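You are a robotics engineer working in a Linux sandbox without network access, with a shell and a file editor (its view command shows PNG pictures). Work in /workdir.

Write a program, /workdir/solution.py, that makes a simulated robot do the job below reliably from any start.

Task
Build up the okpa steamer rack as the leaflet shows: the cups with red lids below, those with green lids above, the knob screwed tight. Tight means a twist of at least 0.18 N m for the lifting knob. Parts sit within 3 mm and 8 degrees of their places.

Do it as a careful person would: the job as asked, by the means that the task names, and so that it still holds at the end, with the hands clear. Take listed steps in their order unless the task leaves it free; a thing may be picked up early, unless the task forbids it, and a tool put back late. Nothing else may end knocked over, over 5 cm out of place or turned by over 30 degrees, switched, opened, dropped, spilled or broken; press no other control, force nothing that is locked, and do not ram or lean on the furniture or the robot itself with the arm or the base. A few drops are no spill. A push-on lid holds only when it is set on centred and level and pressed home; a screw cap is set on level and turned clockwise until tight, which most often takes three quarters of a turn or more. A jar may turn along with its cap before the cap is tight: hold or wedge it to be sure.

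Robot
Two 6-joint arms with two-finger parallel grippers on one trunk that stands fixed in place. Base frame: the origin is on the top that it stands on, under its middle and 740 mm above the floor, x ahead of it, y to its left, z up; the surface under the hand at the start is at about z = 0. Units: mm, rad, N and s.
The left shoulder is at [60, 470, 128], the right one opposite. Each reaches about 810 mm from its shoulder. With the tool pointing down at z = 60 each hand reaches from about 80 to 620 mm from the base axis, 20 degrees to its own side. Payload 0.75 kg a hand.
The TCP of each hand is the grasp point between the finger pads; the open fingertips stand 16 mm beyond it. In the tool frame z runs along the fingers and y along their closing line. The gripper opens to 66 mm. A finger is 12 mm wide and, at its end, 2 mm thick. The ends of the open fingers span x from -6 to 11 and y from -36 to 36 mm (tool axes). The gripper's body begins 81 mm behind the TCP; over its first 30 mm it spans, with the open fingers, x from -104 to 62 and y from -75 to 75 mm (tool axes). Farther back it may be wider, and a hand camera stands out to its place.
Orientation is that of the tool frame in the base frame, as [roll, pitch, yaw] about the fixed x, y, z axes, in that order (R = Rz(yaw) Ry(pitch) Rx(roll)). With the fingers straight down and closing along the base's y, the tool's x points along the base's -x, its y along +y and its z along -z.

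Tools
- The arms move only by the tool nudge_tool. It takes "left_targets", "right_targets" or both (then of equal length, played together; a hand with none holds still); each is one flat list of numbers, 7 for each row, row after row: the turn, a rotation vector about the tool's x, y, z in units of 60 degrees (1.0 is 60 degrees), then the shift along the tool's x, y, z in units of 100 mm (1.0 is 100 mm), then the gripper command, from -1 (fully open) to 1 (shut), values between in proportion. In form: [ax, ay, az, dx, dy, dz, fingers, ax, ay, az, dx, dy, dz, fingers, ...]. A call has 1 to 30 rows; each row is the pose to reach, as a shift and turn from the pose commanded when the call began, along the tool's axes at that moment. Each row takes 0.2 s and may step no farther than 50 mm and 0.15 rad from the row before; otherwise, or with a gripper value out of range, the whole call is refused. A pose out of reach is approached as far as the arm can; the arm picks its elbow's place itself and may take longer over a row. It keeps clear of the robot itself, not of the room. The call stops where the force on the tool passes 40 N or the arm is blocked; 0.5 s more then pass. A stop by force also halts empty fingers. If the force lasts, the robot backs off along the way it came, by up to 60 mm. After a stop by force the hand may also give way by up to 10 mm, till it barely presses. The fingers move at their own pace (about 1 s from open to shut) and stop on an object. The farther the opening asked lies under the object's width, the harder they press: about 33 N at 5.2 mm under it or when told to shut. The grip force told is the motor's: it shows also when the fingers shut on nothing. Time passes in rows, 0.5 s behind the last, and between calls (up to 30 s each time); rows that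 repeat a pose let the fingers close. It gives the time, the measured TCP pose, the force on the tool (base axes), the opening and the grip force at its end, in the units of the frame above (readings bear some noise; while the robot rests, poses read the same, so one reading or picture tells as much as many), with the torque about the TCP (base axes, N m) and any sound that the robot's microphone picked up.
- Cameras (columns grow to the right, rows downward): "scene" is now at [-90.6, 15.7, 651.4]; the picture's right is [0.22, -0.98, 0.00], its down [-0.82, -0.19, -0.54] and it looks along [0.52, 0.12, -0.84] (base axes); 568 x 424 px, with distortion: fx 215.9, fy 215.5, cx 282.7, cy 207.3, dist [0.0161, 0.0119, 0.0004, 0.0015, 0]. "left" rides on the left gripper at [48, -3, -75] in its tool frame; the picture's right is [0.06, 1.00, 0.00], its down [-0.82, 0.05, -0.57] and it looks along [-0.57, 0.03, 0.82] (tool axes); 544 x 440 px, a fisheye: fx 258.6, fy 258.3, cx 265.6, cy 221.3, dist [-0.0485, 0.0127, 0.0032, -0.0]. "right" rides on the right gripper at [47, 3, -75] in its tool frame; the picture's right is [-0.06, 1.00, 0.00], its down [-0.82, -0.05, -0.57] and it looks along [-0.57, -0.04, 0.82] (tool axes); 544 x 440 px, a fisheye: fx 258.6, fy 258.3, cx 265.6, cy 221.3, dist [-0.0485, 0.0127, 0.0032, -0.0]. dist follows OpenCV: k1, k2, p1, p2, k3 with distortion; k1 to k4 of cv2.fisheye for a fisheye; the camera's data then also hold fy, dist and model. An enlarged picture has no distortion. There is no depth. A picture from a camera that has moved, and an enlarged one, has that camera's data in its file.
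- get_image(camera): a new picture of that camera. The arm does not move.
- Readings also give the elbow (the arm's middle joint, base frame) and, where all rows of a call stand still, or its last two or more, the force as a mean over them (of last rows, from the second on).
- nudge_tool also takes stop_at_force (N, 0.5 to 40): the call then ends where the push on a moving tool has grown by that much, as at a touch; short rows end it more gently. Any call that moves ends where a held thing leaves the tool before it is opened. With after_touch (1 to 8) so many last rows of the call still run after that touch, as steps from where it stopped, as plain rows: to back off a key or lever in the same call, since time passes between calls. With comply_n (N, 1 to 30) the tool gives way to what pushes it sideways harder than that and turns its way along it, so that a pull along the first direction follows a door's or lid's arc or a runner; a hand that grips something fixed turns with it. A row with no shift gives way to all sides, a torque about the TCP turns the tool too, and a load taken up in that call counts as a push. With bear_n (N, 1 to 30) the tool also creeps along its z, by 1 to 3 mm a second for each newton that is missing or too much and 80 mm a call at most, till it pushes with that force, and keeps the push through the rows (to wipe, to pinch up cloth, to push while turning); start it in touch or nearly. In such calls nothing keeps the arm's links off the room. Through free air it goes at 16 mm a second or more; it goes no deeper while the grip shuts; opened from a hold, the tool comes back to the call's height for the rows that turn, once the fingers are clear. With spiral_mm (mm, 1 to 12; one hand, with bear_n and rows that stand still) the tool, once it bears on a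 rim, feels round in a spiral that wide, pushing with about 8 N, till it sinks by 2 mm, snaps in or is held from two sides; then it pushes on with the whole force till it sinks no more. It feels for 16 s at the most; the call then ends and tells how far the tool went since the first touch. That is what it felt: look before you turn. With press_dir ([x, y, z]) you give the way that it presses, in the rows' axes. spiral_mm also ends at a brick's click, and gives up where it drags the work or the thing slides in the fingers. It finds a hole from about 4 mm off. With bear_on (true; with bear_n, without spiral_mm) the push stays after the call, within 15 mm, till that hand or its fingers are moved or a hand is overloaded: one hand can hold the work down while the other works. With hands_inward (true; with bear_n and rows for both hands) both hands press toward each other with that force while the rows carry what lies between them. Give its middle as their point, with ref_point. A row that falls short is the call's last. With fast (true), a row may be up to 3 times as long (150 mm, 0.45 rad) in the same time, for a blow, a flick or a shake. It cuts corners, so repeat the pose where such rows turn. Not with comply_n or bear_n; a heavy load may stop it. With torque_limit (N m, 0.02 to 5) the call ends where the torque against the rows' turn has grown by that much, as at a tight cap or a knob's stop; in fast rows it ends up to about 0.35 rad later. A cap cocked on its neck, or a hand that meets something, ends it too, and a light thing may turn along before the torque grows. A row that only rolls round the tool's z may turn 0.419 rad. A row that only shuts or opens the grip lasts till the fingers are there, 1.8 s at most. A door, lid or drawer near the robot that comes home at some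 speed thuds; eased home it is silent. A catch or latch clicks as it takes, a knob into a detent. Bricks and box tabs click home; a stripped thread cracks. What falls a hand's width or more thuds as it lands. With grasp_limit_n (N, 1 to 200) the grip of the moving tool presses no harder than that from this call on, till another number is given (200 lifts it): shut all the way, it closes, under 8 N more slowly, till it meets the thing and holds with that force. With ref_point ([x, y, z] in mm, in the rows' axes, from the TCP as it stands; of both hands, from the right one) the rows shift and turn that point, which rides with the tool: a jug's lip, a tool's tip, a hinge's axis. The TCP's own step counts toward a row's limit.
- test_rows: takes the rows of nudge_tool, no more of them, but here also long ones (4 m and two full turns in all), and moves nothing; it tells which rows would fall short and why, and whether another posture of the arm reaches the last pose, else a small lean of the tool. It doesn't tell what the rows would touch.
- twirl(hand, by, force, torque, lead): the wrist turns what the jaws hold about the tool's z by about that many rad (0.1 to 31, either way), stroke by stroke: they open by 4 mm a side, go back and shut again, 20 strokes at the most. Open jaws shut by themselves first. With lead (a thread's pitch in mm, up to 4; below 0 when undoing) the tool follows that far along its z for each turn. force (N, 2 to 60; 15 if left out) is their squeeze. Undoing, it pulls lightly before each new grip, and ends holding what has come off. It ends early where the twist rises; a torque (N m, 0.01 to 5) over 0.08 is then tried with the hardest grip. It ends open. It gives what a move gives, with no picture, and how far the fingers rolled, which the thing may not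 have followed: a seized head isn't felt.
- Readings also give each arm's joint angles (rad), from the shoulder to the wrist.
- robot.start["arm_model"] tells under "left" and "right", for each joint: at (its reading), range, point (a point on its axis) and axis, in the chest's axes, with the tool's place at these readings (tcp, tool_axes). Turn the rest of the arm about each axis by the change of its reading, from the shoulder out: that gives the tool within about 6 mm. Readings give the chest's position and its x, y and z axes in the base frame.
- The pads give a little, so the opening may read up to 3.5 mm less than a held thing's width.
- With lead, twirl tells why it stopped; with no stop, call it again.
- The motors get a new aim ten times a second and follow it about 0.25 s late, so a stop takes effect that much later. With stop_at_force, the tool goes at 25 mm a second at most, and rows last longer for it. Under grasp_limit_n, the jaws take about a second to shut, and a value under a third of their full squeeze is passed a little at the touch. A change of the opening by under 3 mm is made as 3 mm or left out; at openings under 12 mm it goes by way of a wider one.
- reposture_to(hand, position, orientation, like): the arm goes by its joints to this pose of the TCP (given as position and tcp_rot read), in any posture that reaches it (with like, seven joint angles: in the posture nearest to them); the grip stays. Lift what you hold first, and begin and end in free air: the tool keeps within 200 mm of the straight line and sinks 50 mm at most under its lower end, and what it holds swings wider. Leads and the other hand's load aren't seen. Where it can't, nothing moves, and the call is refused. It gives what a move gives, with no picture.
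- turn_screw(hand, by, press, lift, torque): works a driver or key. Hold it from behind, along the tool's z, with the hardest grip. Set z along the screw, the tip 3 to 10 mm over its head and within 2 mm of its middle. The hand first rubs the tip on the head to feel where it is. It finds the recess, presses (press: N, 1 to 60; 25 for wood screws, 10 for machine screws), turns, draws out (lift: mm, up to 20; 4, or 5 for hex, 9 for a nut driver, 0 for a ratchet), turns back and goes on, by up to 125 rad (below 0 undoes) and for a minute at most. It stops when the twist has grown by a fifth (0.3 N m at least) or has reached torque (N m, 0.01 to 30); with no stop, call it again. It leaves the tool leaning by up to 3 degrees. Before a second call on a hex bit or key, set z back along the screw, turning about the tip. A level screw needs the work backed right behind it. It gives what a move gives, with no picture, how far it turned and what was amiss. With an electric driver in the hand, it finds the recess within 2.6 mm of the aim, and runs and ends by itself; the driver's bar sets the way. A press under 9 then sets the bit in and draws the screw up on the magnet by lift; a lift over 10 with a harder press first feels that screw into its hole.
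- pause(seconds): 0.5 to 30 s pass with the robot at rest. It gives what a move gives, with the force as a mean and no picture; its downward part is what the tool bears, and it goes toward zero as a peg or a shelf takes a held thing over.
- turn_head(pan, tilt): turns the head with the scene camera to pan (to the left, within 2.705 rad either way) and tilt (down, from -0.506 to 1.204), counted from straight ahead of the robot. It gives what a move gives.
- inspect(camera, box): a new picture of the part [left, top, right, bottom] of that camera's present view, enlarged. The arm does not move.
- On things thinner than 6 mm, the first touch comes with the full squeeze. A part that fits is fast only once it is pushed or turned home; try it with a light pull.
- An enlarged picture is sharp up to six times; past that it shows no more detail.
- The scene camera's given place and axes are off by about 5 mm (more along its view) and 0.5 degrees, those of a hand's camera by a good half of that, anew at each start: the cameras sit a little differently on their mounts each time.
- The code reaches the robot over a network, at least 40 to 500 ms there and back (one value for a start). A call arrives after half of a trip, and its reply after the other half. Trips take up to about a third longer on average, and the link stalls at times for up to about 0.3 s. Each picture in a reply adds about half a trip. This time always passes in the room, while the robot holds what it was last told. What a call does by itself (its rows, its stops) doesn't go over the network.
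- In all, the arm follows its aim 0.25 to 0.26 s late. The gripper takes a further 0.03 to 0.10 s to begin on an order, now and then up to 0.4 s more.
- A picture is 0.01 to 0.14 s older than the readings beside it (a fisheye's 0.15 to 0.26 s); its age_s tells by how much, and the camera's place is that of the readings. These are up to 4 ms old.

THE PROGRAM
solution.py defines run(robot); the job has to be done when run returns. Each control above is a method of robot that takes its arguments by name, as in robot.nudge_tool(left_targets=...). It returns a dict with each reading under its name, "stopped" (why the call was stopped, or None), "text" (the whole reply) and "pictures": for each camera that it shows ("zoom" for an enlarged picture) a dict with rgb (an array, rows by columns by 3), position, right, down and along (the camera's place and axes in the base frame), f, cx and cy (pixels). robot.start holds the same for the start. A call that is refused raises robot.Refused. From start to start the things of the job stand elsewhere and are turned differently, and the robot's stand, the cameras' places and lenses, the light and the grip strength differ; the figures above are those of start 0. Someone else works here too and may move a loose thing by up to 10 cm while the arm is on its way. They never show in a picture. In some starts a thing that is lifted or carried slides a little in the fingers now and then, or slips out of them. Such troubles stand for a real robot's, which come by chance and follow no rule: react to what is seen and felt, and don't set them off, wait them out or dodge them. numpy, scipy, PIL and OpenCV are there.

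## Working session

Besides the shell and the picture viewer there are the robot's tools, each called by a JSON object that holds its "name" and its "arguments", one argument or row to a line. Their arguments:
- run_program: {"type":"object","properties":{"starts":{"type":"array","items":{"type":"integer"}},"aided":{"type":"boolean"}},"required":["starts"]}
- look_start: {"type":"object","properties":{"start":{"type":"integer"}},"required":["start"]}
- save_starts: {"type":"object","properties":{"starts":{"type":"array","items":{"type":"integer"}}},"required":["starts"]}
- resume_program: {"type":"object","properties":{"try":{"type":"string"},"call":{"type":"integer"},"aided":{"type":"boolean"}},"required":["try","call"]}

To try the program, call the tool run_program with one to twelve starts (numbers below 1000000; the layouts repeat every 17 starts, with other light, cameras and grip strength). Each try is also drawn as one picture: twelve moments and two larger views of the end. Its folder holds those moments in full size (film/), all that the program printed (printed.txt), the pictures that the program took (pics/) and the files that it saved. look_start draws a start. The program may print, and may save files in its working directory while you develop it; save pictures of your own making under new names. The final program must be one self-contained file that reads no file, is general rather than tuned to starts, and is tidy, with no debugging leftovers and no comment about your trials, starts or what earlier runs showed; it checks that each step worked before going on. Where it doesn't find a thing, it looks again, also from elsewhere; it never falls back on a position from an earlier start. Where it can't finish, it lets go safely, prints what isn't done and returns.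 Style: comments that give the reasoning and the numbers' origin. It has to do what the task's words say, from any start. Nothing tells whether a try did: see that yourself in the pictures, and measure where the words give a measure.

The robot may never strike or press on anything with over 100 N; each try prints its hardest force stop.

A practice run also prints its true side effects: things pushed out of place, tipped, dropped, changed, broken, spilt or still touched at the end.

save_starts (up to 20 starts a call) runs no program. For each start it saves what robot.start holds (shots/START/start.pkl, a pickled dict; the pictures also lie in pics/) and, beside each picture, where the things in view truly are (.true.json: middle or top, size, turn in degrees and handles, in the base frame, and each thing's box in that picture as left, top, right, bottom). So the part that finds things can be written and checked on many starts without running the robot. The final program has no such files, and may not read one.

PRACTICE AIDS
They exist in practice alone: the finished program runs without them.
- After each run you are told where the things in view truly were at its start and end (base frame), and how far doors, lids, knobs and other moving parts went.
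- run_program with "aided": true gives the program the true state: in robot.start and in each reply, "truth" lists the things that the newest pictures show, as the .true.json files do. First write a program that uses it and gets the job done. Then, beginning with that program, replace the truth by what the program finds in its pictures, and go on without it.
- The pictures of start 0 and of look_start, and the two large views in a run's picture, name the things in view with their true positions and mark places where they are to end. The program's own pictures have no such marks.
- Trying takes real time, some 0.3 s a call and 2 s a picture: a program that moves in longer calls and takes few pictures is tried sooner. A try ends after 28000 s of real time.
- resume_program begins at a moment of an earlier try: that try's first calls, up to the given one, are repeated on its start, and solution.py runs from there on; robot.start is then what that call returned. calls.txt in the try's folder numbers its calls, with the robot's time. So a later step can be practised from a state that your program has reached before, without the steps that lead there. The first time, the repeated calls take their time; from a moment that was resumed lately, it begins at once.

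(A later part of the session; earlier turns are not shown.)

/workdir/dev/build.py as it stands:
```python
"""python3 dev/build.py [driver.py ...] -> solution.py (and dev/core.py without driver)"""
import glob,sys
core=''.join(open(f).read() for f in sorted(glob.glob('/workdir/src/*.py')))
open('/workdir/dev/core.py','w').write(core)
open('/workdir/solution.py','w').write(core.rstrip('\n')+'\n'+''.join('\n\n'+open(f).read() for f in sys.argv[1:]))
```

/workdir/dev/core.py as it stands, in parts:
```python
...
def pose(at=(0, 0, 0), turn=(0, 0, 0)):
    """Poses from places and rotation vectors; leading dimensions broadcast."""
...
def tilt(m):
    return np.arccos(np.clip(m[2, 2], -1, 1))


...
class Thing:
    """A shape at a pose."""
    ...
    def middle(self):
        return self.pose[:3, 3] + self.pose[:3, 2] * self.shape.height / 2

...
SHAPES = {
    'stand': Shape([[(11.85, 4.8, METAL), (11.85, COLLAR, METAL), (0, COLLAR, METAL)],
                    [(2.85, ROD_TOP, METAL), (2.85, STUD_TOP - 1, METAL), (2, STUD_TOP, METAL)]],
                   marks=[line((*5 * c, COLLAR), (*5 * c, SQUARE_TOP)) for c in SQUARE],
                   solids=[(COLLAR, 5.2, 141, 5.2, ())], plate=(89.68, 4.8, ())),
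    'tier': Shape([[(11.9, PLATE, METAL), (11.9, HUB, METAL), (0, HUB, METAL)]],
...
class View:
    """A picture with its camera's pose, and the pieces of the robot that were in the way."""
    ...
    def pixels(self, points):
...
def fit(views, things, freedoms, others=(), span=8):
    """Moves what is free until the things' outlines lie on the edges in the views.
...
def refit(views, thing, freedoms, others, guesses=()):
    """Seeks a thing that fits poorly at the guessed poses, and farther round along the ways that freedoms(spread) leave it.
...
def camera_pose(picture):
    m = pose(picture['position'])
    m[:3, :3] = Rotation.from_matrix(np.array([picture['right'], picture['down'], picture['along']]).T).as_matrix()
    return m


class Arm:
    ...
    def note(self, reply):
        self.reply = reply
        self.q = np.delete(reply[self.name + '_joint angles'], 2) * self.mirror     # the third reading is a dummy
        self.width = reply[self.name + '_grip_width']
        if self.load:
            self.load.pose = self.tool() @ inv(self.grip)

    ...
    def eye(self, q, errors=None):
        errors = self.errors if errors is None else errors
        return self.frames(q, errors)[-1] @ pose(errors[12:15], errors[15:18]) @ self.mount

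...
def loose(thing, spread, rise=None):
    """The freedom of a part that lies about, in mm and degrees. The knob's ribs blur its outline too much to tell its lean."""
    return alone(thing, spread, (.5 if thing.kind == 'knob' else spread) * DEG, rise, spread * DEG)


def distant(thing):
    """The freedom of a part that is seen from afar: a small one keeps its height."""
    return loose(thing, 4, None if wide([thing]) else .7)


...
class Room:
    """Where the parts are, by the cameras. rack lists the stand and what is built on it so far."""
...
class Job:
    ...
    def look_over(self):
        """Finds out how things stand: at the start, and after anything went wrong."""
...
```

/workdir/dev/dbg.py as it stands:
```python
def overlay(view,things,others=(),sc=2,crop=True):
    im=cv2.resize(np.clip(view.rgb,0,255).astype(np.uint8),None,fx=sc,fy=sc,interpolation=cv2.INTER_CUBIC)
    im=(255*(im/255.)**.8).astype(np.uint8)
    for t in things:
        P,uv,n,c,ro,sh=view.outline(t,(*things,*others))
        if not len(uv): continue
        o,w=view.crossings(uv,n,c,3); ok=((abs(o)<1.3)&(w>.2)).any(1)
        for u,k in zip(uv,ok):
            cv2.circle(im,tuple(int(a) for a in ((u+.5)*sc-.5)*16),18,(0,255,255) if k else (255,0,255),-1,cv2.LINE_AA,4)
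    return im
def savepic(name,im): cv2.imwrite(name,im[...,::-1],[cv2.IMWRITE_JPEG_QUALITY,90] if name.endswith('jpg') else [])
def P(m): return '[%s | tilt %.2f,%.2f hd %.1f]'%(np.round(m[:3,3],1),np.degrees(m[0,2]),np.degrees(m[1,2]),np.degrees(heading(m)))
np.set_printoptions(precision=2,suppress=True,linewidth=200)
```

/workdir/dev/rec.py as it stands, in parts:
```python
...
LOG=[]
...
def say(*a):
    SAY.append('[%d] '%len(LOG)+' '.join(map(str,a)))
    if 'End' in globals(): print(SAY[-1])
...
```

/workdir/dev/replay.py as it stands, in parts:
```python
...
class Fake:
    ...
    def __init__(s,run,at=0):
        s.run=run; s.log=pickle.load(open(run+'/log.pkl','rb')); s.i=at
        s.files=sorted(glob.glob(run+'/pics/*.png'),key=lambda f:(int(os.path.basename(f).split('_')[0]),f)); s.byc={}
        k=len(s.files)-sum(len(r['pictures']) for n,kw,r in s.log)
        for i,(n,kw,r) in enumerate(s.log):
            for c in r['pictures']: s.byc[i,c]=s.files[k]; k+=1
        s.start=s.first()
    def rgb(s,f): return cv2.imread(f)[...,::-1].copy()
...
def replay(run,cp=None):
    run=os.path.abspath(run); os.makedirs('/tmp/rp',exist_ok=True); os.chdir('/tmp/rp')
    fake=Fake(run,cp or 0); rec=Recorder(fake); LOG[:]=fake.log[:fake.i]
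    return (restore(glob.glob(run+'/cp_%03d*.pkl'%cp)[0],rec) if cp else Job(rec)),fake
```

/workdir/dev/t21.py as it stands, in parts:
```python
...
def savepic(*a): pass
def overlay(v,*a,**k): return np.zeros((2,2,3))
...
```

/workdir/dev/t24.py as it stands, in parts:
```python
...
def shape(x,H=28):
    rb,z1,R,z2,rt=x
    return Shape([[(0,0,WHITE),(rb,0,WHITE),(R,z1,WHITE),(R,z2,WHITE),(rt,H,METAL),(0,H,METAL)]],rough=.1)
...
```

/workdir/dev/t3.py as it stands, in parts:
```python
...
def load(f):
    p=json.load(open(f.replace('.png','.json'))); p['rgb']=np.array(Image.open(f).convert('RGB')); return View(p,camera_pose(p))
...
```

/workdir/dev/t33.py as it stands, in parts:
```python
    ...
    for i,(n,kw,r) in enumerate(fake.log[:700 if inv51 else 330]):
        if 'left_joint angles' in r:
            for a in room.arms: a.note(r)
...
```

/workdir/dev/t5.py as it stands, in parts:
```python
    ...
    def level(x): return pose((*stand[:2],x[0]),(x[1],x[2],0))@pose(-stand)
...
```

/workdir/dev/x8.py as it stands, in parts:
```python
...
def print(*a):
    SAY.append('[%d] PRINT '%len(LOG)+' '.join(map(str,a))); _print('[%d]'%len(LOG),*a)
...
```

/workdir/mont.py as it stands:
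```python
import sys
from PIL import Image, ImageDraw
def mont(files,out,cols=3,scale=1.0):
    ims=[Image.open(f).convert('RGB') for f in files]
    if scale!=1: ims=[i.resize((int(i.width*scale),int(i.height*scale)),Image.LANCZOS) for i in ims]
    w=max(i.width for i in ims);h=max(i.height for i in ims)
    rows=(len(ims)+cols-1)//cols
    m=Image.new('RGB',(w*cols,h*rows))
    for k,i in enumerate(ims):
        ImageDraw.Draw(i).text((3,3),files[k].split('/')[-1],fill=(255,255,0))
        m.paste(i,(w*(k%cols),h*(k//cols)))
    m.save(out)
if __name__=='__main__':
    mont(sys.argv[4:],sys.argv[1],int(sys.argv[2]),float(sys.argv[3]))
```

```bash
cd /workdir; cut -c1-250 runs/022_start68/say.txt | grep -v "dip\|trim\|look [lr]" | head -70; grep -n "^\[7[01][0-9]\]" runs/022_start68/say.txt | cut -c1-200; tail -8 runs/022_start68/say.txt | cut -c1-250
```

```text
[92] SEEN missing [] sightings [7, 7] t(418,-272,23) t(401,477,23) s(333,154,79) r(107,295,24) r(254,-218,35) r(321,-62,35) r(227,522,35) g(106,-61,26) g(198,434,34) g(465,315,35) g(231,-296,35) k(474,79,17) s(463,157,24)
[92] TAKE knob left cost 10.9 at [[474.7  79.6   3.5] | tilt -0.22,-0.04 hd -169.8] lean 50 t 79 real 223 cpu 44
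[104] width 32.9
[116] NOW knob [[155.6 126.4  16.9] | tilt -57.30,-0.13 hd 0.3] 0.88958687
[116] TAKE knob left cost 14.4 at [[155.6 126.4  16.9] | tilt -57.30,-0.13 hd -179.9] lean -130 t 158 real 270 cpu 47
[129] width 35.1
[139] NOW knob [[148.2  28.5  27.9] | tilt -0.02,0.08 hd -150.0] 0.90282196
[139] TAKE red cup right cost 2.1 at [[321.7 -62.7   9.5] | tilt -0.13,-0.17 hd -128.9] lean -30 t 120 real 315 cpu 51
[154] width 55.1
[163] NOW red cup [[171.7  59.4  19.8] | tilt 40.12,-38.22 hd -142.1] 0.920109
[163] TAKE red cup left cost 16.8 at [[171.7  59.4  19.8] | tilt 40.12,-38.22 hd -43.6] lean -123 t 199 real 360 cpu 53
[178] width 55.1
[188] NOW red cup [[411.   19.4  51.5] | tilt 0.13,-0.13 hd -15.0] 0.97276515
[334] SEEN missing ['knob'] sightings [7, 7] t(418,-272,23) t(401,477,23) s(333,154,78) r(108,295,24) r(254,-218,35) r(227,522,35) g(106,-61,26) g(198,434,34) g(465,315,35) g(231,-297,35) s(463,157,24) r(414,19,21 t178)
[334] TAKE tier left cost 3.7 at [[401.3 477.9   8.7] | tilt -0.11,-0.07 hd 85.0] lean 45 t 370 real 806 cpu 156
[346] width 22.9
[371] ACCEPT? tier 0.92 [[-0.6  0.   0.3] | tilt -0.07,-0.13 hd -0.0]
[377] TAKE red cup left cost 3.6 at [[108.2 296.   -1.5] | tilt -0.44,-0.39 hd -138.2] lean -15 t 507 real 908 cpu 160
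[390] width 54.4
[402] ACCEPT? red cup 0.96 [[-0.7  0.3 -1. ] | tilt -1.19,-1.07 hd -105.0]
[405] TAKE red cup left cost 3.8 at [[227.8 523.    9.3] | tilt -0.27,-0.18 hd -145.8] lean -15 t 540 real 967 cpu 165
[420] width 54.0
[432] ACCEPT? red cup 0.98 [[0.1 0.8 0.2] | tilt -0.62,0.00 hd 150.0]
[432] TAKE red cup right cost 6.1 at [[ 254.8 -218.3    9.7] | tilt -0.25,0.10 hd 158.6] lean 45 t 454 real 1024 cpu 167
[446] width 55.1
[458] ACCEPT? red cup 0.94 [[0.8 0.  0. ] | tilt -0.31,-0.23 hd 90.0]
[458] TAKE red cup right cost 16.3 at [[415.1  19.6  47.2] | tilt -1.47,0.16 hd -6.3] lean 135 t 606 real 1074 cpu 173
[471] width 53.6
[481] TAKE red cup left cost 4.1 at [[204.9  20.4  19.2] | tilt -39.00,39.20 hd 134.9] lean 55 t 578 real 1130 cpu 177
[499] width 54.8
[512] ACCEPT? red cup 0.98 [[0.3 0.1 0.4] | tilt -0.45,0.04 hd -90.0]
[512] TAKE sleeve left cost 3.3 at [[463.4 157.4   4.1] | tilt -0.36,0.19 hd 152.6] lean 15 t 685 real 1211 cpu 180
[524] width 24.8
[549] ACCEPT? sleeve 0.94 [[0.8 0.  0.2] | tilt -0.18,-0.01 hd 150.0]
[549] TAKE tier right cost 6.7 at [[ 418.7 -272.5    8.5] | tilt -0.04,-0.02 hd 78.3] lean 45 t 648 real 1300 cpu 184
[562] width 22.9
[590] ACCEPT? tier 0.93 [[-0.5 -0.2  0.3] | tilt 0.11,0.12 hd -178.0]
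[593] TAKE green cup left cost 1.7 at [[465.4 315.6   9.9] | tilt -0.31,0.11 hd 160.4] lean 0 t 738 real 1426 cpu 197
[607] width 54.0
[622] ACCEPT? green cup 0.99 [[-0.8  0.  -1.9] | tilt -0.24,-0.58 hd -45.0]
[626] TAKE green cup left cost 3.3 at [[107.1 -61.    0.7] | tilt -2.31,-0.39 hd -170.3] lean 45 t 830 real 1529 cpu 206
[638] width 54.8
[650] ACCEPT? green cup 0.96 [[-0.2  1.3 -0.5] | tilt 1.00,-0.37 hd 60.0]
[653] TAKE green cup left cost 3.9 at [[199.  434.4   8.9] | tilt -0.26,-0.33 hd -128.5] lean -15 t 862 real 1602 cpu 213
[665] width 54.0
[677] ACCEPT? green cup 0.98 [[-0.6 -0.8  0.4] | tilt 0.54,-0.08 hd 105.0]
[678] TAKE green cup right cost 5.7 at [[ 232.  -297.     9.5] | tilt -0.36,0.05 hd 171.6] lean 55 t 798 real 1683 cpu 219
[695] width 54.8
[707] ACCEPT? green cup 0.97 [[ 0.4 -0.2  0.2] | tilt 0.41,0.12 hd -45.0]
[707] TAKE knob right cost 8.2 at [[ 257.1 -282.4    4.5] | tilt 0.00,0.07 hd 88.2] lean 45 t 937 real 1773 cpu 229
[713] PRINT Looking again: the knob is no longer where it was.
[847] SEEN missing ['knob'] sightings [7, 7] s(333,154,79)
[847] PRINT Looking again: no knob is to be seen.
[979] SEEN missing ['knob'] sightings [7, 7] s(333,154,79)
[979] PRINT Looking again: no knob is to be seen.
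[1109] SEEN missing ['knob'] sightings [7, 7] s(333,154,79)
[1109] PRINT Looking again: no knob is to be seen.
[1240] SEEN missing ['knob'] sightings [7, 7] s(333,154,79)
[1240] PRINT Looking again: no knob is to be seen.
[1372] SEEN missing ['knob'] sightings [7, 7] s(333,154,79)
[1372] PRINT Looking again: no knob is to be seen.
[1500] SEEN missing ['knob'] sightings [7, 7] s(333,154,79)
[1500] PRINT Looking again: no knob is to be seen.
[1629] SEEN missing ['knob'] sightings [7, 7] s(333,154,79)
[1629] PRINT Looking again: no knob is to be seen.
[1760] SEEN missing ['knob'] sightings [7, 7] s(333,154,79)
[1761] TAKE knob left cost 13.5 at [[116.4   4.3  32.5] | tilt -0.03,0.00 hd -5.5] lean -130 t 2666 real 5388 cpu 1361
[1775] PRINT Looking again: the knob is no longer where it was.
[1777] PRINT Not done: knob, tightening the knob.
[1777] PRINT real 5423 cpu 1368
175:[702] look r drift [ 2.1 -0.7  0.2] [ 0.   0.  -0.2] | stand 0.90 by [-0.2 -0.   0. ] [ 0.  -0.  -0.1] | load 0.91 by [ 0.2  0.5 -0.2] [ 0.3 -0.1  0.1]
176:[707] look r drift [ 2.2 -0.6  0.9] [ 0.1 -0.1 -0.2] | stand 0.89 by [-0.   0.1 -0.2] [ 0.   0.  -0.1] | green cup 0.97 by [-0.4  0.2  0. ] [ 0.1 -0.4 -0.1]
177:[707] ACCEPT? green cup 0.97 [[ 0.4 -0.2  0.2] | tilt 0.41,0.12 hd -45.0]
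178:[707] TAKE knob right cost 8.2 at [[ 257.1 -282.4    4.5] | tilt 0.00,0.07 hd 88.2] lean 45 t 937 real 1773 cpu 229
179:[711] look r drift [0. 0. 0.] [0. 0. 0.] | knob 0.00 by [0. 0. 0.] [0. 0. 0.]
180:[713] PRINT Looking again: the knob is no longer where it was.
[1629] PRINT Looking again: no knob is to be seen.
[1760] SEEN missing ['knob'] sightings [7, 7] s(333,154,79)
[1761] TAKE knob left cost 13.5 at [[116.4   4.3  32.5] | tilt -0.03,0.00 hd -5.5] lean -130 t 2666 real 5388 cpu 1361
[1766] look l drift [-0.6  0.4  1.1] [ 0.  0. -0.] | knob 0.81 by [ 0.6 -0.3 -2.7] [ 0.  0. -0.]
[1769] look l drift [-1.9  0.5  2.1] [ 0.1  0.1 -0. ] | knob 0.68 by [ 0.1  0.  -0.3] [-0. -0.  0.]
[1775] PRINT Looking again: the knob is no longer where it was.
[1777] PRINT Not done: knob, tightening the knob.
[1777] PRINT real 5423 cpu 1368
```

View /workdir/runs/022_start56/film.png

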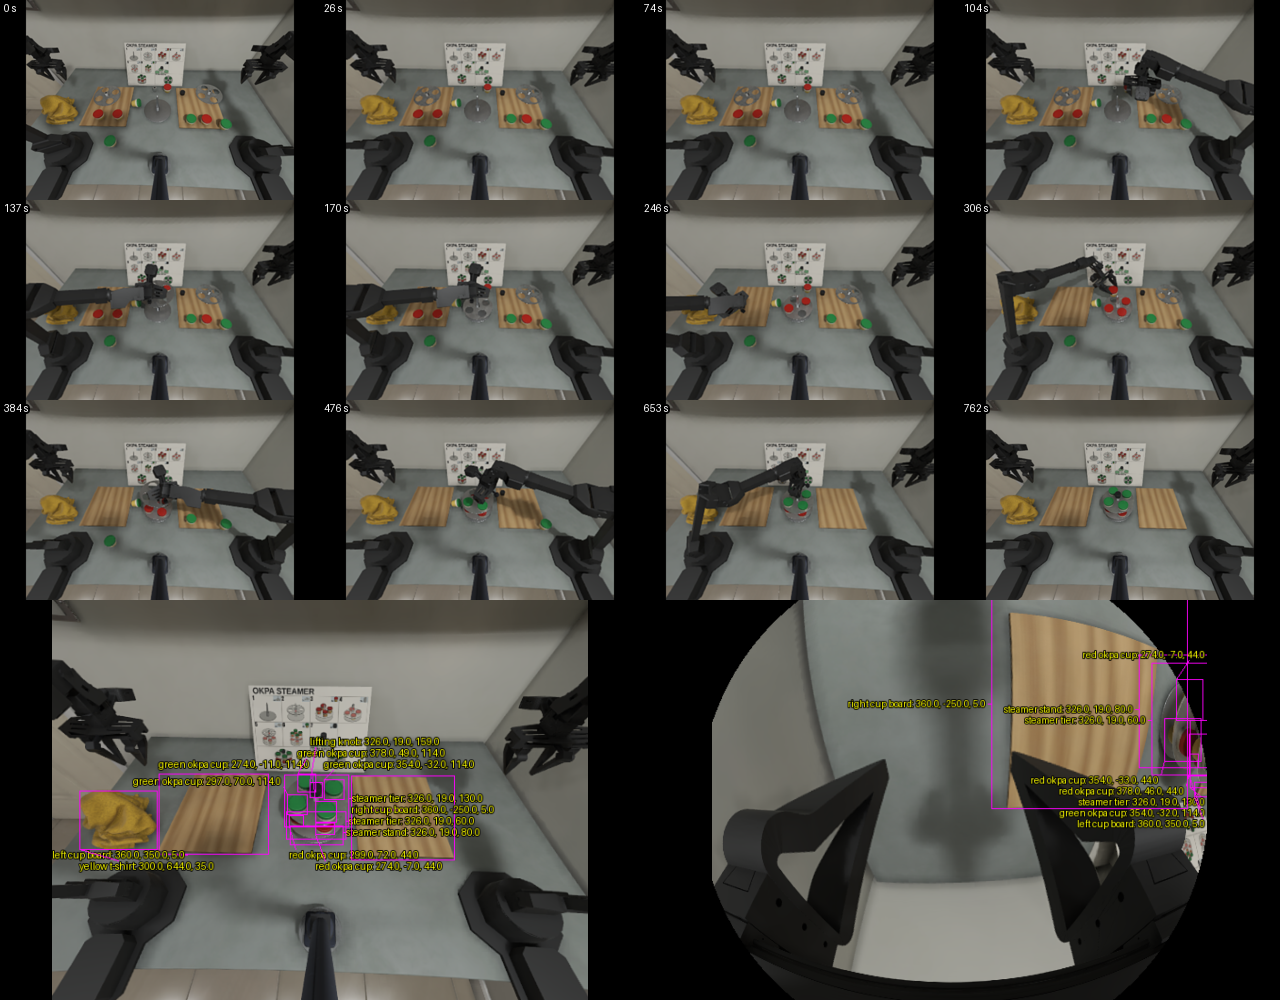

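```bash
cd /workdir && cat > dev/t34.py <<'EOF'
import pickle,glob,re,numpy as np,sys
for run in sorted(glob.glob('/workdir/runs/018*')+glob.glob('/workdir/runs/02[1-9]*')):
    try: log=pickle.load(open(run+'/log.pkl','rb'))
    except Exception: continue
    acc=[(int(m[1]),m[2],float(m[3])) for m in re.finditer(r'\[(\d+)\] ACCEPT\? (\w+).* hd (\S+)\]',open(run+'/say.txt').read())]
    def offs(n):
        for i in range(n-1,n-4,-1):
            t=log[i][2].get('truth') or []
            st=[x for x in t if 'stand' in x['name']]
            if st:
                o={x['centre'][2]:(x['yaw']-st[0]['yaw']+45)%90-45 for x in t if 'tier' in x['name'] and x['centre'][2] in(60,130)}
                return o
        return {}
    a=[];b=[]
    for n,k,h in acc:
        o=offs(n)
        if k=='tier': (b if 130 in o else a).append('(%.1f)'%((h+45)%90-45))
        if 60 in o: a.append('%d'%o[60])
        if 130 in o: b.append('%d'%o[130])
    last=max(i for i,x in enumerate(log) if x[2].get('truth')); o=offs(last+1)
    print(run[-11:],' '.join(a),'|',o.get(60),'    ',' '.join(b),'|',o.get(130))
EOF
python3 dev/t34.py; python3 -c "
import pickle
log=pickle.load(open('/workdir/runs/022_start56/log.pkl','rb'))
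print([x for x in log[-1][2]['truth'] if 'tier' in x['name'] or 'red' in x['name']][:2])"
```

```text
018_start41 (-0.3) 0 0 0 1 2 2 2 2 2 2 2 2 | 1.0      (0.2) 2 1 0 1 0 0 | 0.0
018_start42 (0.1) 1 0 0 -1 -2 -2 -2 -2 -2 -2 -2 -2 | -2.0      (0.9) 0 0 0 0 0 0 | -1.0
018_start43 (0.0) 0 0 1 0 0 0 0 0 0 0 0 0 | 0.0      (0.0) 0 0 -1 -1 -1 -1 | -1.0
018_start44 (0.0) -1 0 1 -1 -1 -1 0 0 0 0 0 0 | 0.0      (2.7) 3 0 -2 -2 -2 | -2.0
018_start47 (-0.4) -1 -1 0 0 | 0.0       | None
018_start48 (-0.3) -1 -2 -1 -1 -1 -1 -1 -1 -1 -1 -1 -1 | -1.0      (1.2) 1 1 0 0 1 1 | 1.0
018_start50 (-0.1) 1 0 0 3 3 3 3 3 3 3 3 3 | 3.0      (-2.3) 1 0 1 1 -2 -2 | -2.0
018_start63 (0.2) 0 0 0 1 1 1 1 1 1 1 1 1 | 2.0      (-0.4) 0 0 -1 -3 0 0 | 0.0
021_start40 (0.0) 0 0 1 0 -1 -1 0 0 -1 -1 -1 -1 | -1.0      (0.9) 1 1 0 0 0 0 | 0.0
021_start45 (0.2) 0 0 0 0 1 1 1 1 1 1 1 1 | 1.0      (-0.1) 0 0 0 2 2 2 | 2.0
021_start49 (0.0) 1 2 2 -1 -1 -1 -1 -1 -1 -1 -1 -1 | -1.0      (0.2) -1 0 0 0 0 0 | 0.0
021_start51 (0.2) | None       | None
021_start64 (0.0) 0 0 0 0 | 0.0       | None
022_start52 (0.0) 0 0 0 -1 -1 -1 -1 -1 -1 -1 -1 -1 | -1.0      (0.1) -1 0 0 -2 -3 -3 | -3.0
022_start53 (0.1) 0 0 -1 -1 -2 -2 -2 -2 -2 -2 -2 -2 | -2.0      (0.3) -1 -1 0 -1 0 0 | 0.0
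022_start54 (0.1) 0 0 0 -2 1 1 -1 -1 -1 -1 -1 -1 | -1.0      (-0.1) -1 0 0 -1 -1 -1 | -1.0
022_start55 (0.1) 0 0 0 0 0 0 0 0 0 0 0 0 | 0.0      (-0.3) 0 0 0 0 1 1 | 2.0
022_start56 (-0.4) -1 -1 -2 -2 -2 -2 -2 -2 -2 -2 -2 -2 | -3.0      (0.3) -2 -1 0 0 0 0 | 0.0
022_start68 (0.0) -1 0 -2 -4 (2.0) | -4.0       | None
022_start81 (-0.3) -1 -1 0 0 0 0 0 0 0 0 0 0 | 0.0      (-1.0) -2 -2 0 0 0 0 | 0.0
[{'name': 'steamer tier', 'centre': [326.0, 19.0, 60.0], 'size': [186.0, 186.0, 30.0], 'yaw': 72.0, 'tilt': 0, 'foot_top_z': [45.0, 75.0]}, {'name': 'red okpa cup', 'centre': [299.0, 72.0, 44.0], 'size': [57.0, 57.0, 52.0], 'yaw': -13.0, 'tilt': 0, 'foot_top_z': [18.0, 70.0]}]
```

```bash
cd /workdir && python3 dev/build.py && ls runs/022_start68 | grep cp_ | tr '\n' ' ' && cat > dev/t35.py <<'EOF'
from replay import *
job,fake=replay(sys.argv[1],int(sys.argv[2]))
room=job.room
_c=Room.confirm; out=[]
def confirm(self,thing,views=()):
    n=len(LOG); p=thing.middle
    _c(self,thing,views)
    if len(LOG)>n:
        print(len(LOG),thing.kind,p.round(),'->',thing.middle.round(),'tilt %.0f'%np.degrees(tilt(thing.pose)),'%.2f %.2f'%(thing.support,thing.shown),len(LAST['views']))
        if norm(thing.middle[:2]-(116,4))<30:
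            ims=[overlay(v,[thing],LAST['others'],1) for v in LAST['views']]
            H=max(i.shape[0] for i in ims); f='/tmp/c_%d.png'%len(LOG); savepic(f,np.hstack([np.pad(i,((0,H-i.shape[0]),(0,0),(0,0))) for i in ims])); out.append(f)
Room.confirm=confirm
try: job.look_over()
except End as e: print(e)
os.system('python3 /workdir/mont.py /tmp/m.png 1 1 '+' '.join(out[:3]))
EOF
PYTHONPATH=$PYTHONPATH:dev timeout 550 python3 dev/t35.py runs/022_start68 713 | awk 'NR<25 || / 1[01][0-9]\. /'
```

```text
cp_000o.pkl cp_1109.pkl cp_1109o.pkl cp_116s.pkl cp_1240.pkl cp_1240o.pkl cp_1372.pkl cp_1372o.pkl cp_139s.pkl cp_1500.pkl cp_1500o.pkl cp_1629.pkl cp_1629o.pkl cp_163s.pkl cp_1760.pkl cp_188o.pkl cp_188s.pkl cp_334.pkl cp_371.pkl cp_402.pkl cp_432.pkl cp_458.pkl cp_481.pkl cp_512.pkl cp_549.pkl cp_590.pkl cp_622.pkl cp_650.pkl cp_677.pkl cp_707.pkl cp_713o.pkl cp_847.pkl cp_847o.pkl cp_979.pkl cp_979o.pkl 727 knob [118.   6.  18.] -> [119.   7.  19.] tilt 180 0.67 1.00 1
728 knob [212. 711.  22.] -> [213. 711.  22.] tilt 90 0.39 1.00 1
729 knob [203. -63.  22.] -> [204. -67.  22.] tilt 91 0.53 1.00 1
730 knob [334. 155. 164.] -> [334. 154. 164.] tilt 0 0.09 1.00 1
731 knob [ 77.   8. 131.] -> [ 77.   8. 131.] tilt 0 0.46 1.00 1
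732 knob [-14.   9. 131.] -> [-15.   8. 131.] tilt 0 0.43 1.00 1
733 knob [  65. -402.  131.] -> [  65. -404.  131.] tilt 0 0.27 0.90 1
734 knob [277. 547. 134.] -> [280. 549. 134.] tilt 91 0.48 1.00 1
738 knob [324. 646.  22.] -> [325. 650.  22.] tilt 90 0.30 1.00 2
742 knob [558. 203.  22.] -> [560. 197.  23.] tilt 90 0.56 1.00 2
743 knob [405. 104.  22.] -> [404. 104.  22.] tilt 90 0.00 0.00 2
748 knob [350. 259.  22.] -> [345. 260.  22.] tilt 90 0.46 0.76 2
749 knob [244. 494.  18.] -> [244. 493.  18.] tilt 0 0.05 1.00 2
759 knob [132.  10.  18.] -> [125.   9.  19.] tilt 180 0.34 1.00 2
760 knob [132.  11.  18.] -> [131.  10.  18.] tilt 0 0.37 1.00 2
761 knob [183. -66.  18.] -> [181. -67.  18.] tilt 0 0.13 1.00 2
765 knob [  6. -28.  18.] -> [  3. -22.  19.] tilt 0 0.31 1.00 2
766 knob [148.  59.  18.] -> [147.  58.  19.] tilt 0 0.00 1.00 2
770 knob [464.  78.  22.] -> [464.  78.  22.] tilt 90 0.00 0.48 2
774 knob [ 468. -131.   18.] -> [ 470. -132.   19.] tilt 0 0.03 1.00 2
785 knob [118.   6.  18.] -> [119.   7.  18.] tilt 0 0.64 1.00 1
786 knob [212. 711.  22.] -> [213. 711.  22.] tilt 90 0.43 1.00 1
787 knob [203. -63.  22.] -> [204. -67.  22.] tilt 91 0.53 1.00 1
788 knob [115. 569.  18.] -> [113. 568.  18.] tilt 0 0.08 0.57 1
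```

View /tmp/m.png

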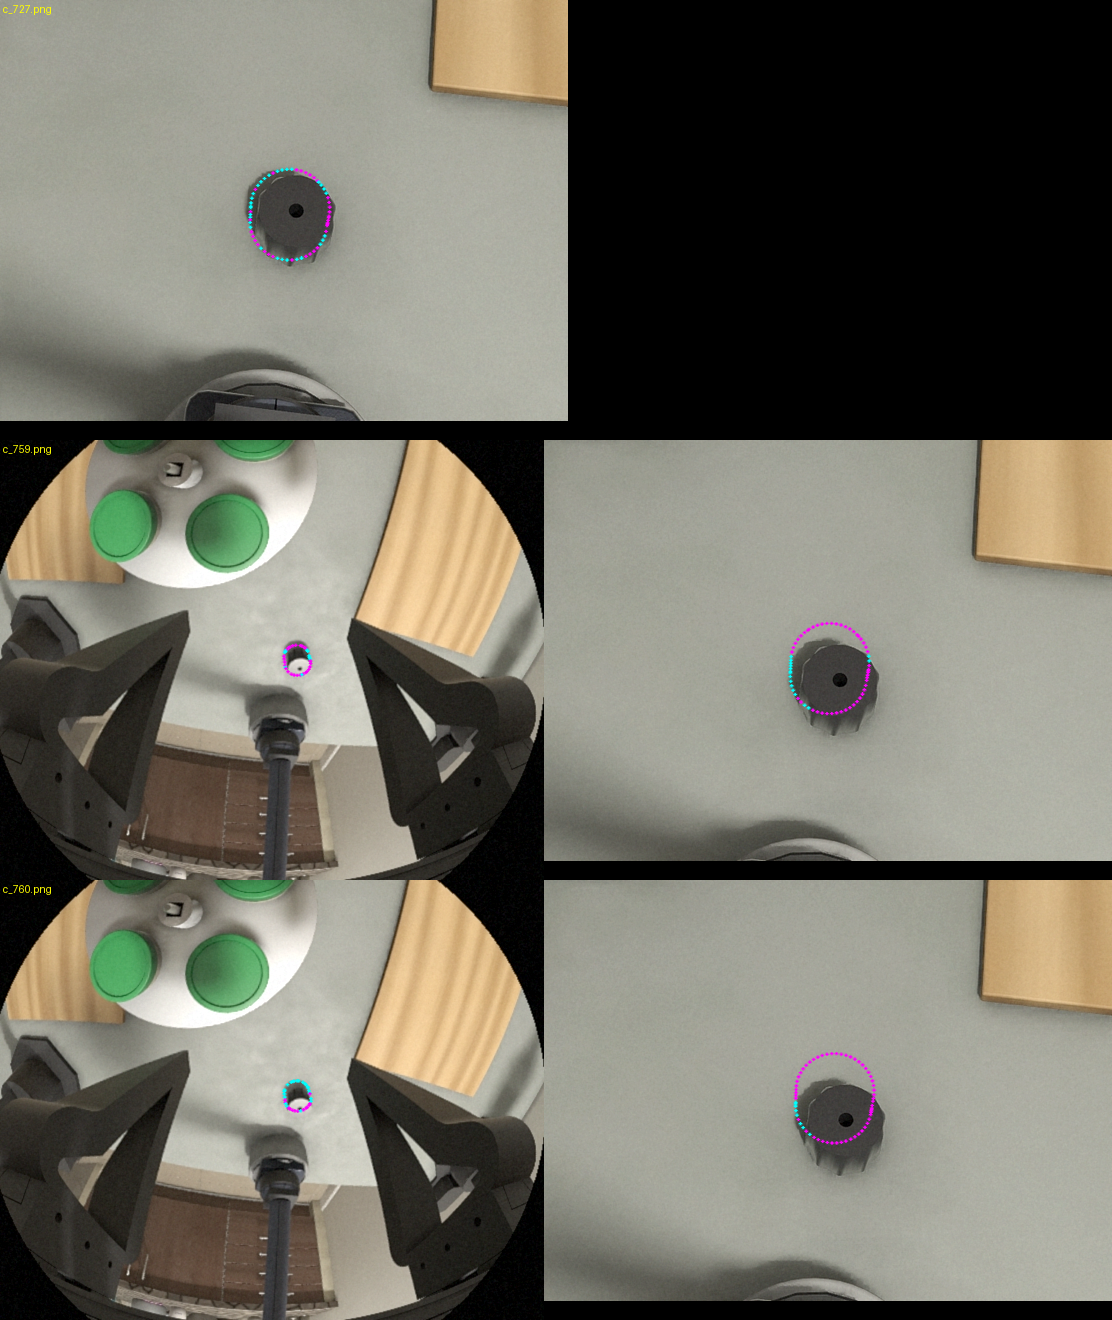

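```bash
cd /workdir && python3 mont.py /tmp/m2.png 1 1 runs/022_start68/look_1766.jpg runs/022_start68/look_1769.jpg && cat > dev/t36.py <<'EOF'
from replay import *
job,fake=replay('runs/022_start68',713)
room=job.room
for j in range(726,0,-1):
    if 'left_joint angles' in fake.log[j][2]:
        for a in room.arms: a.note(fake.log[j][2])
        break
p=dict(fake.log[726][2]['pictures']['zoom'],rgb=fake.rgb(fake.byc[726,'zoom']))
v=View(p,room.level@camera_pose(p))
ims=[]
for dx,dy in((0,0),(-2,-2),(-3,-1)):
  for flip in(0,1):
    t=Thing(SHAPES['knob'],pose((118+dx,6+dy,4.5))@(pose(28*Z,np.pi*X) if flip else np.eye(4)),'knob')
    for s in(12,4): fit([v],[t],[distant(t)],room.things,s)
    a=t.support
    refit([v],t,lambda s:[loose(t,s,.7)],room.things)
    print(dx,dy,flip,a,t.support,t.middle)
    uv=v.pixels(t.middle[None])[0].astype(int)
    im=overlay(v,[t],(),3); ims.append(im[3*150:3*290,3*225:3*365])
savepic('/tmp/m.png',np.vstack([np.hstack(ims[:3]),np.hstack(ims[3:])]))
EOF
PYTHONPATH=$PYTHONPATH:dev python3 dev/t36.py
```

```text
0 0 0 0.687556 0.687556 [118.48   6.74  18.51]
0 0 1 0.6494972 0.6494972 [118.16   6.6   18.5 ]
-2 -2 0 0.67048615 0.67048615 [118.57   6.62  18.54]
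-2 -2 1 0.6895542 0.6895542 [116.1    4.2   18.47]
-3 -1 0 0.6832752 0.6832752 [118.45   6.72  18.57]
-3 -1 1 0.68829423 0.68829423 [116.1    4.18  18.48]
```

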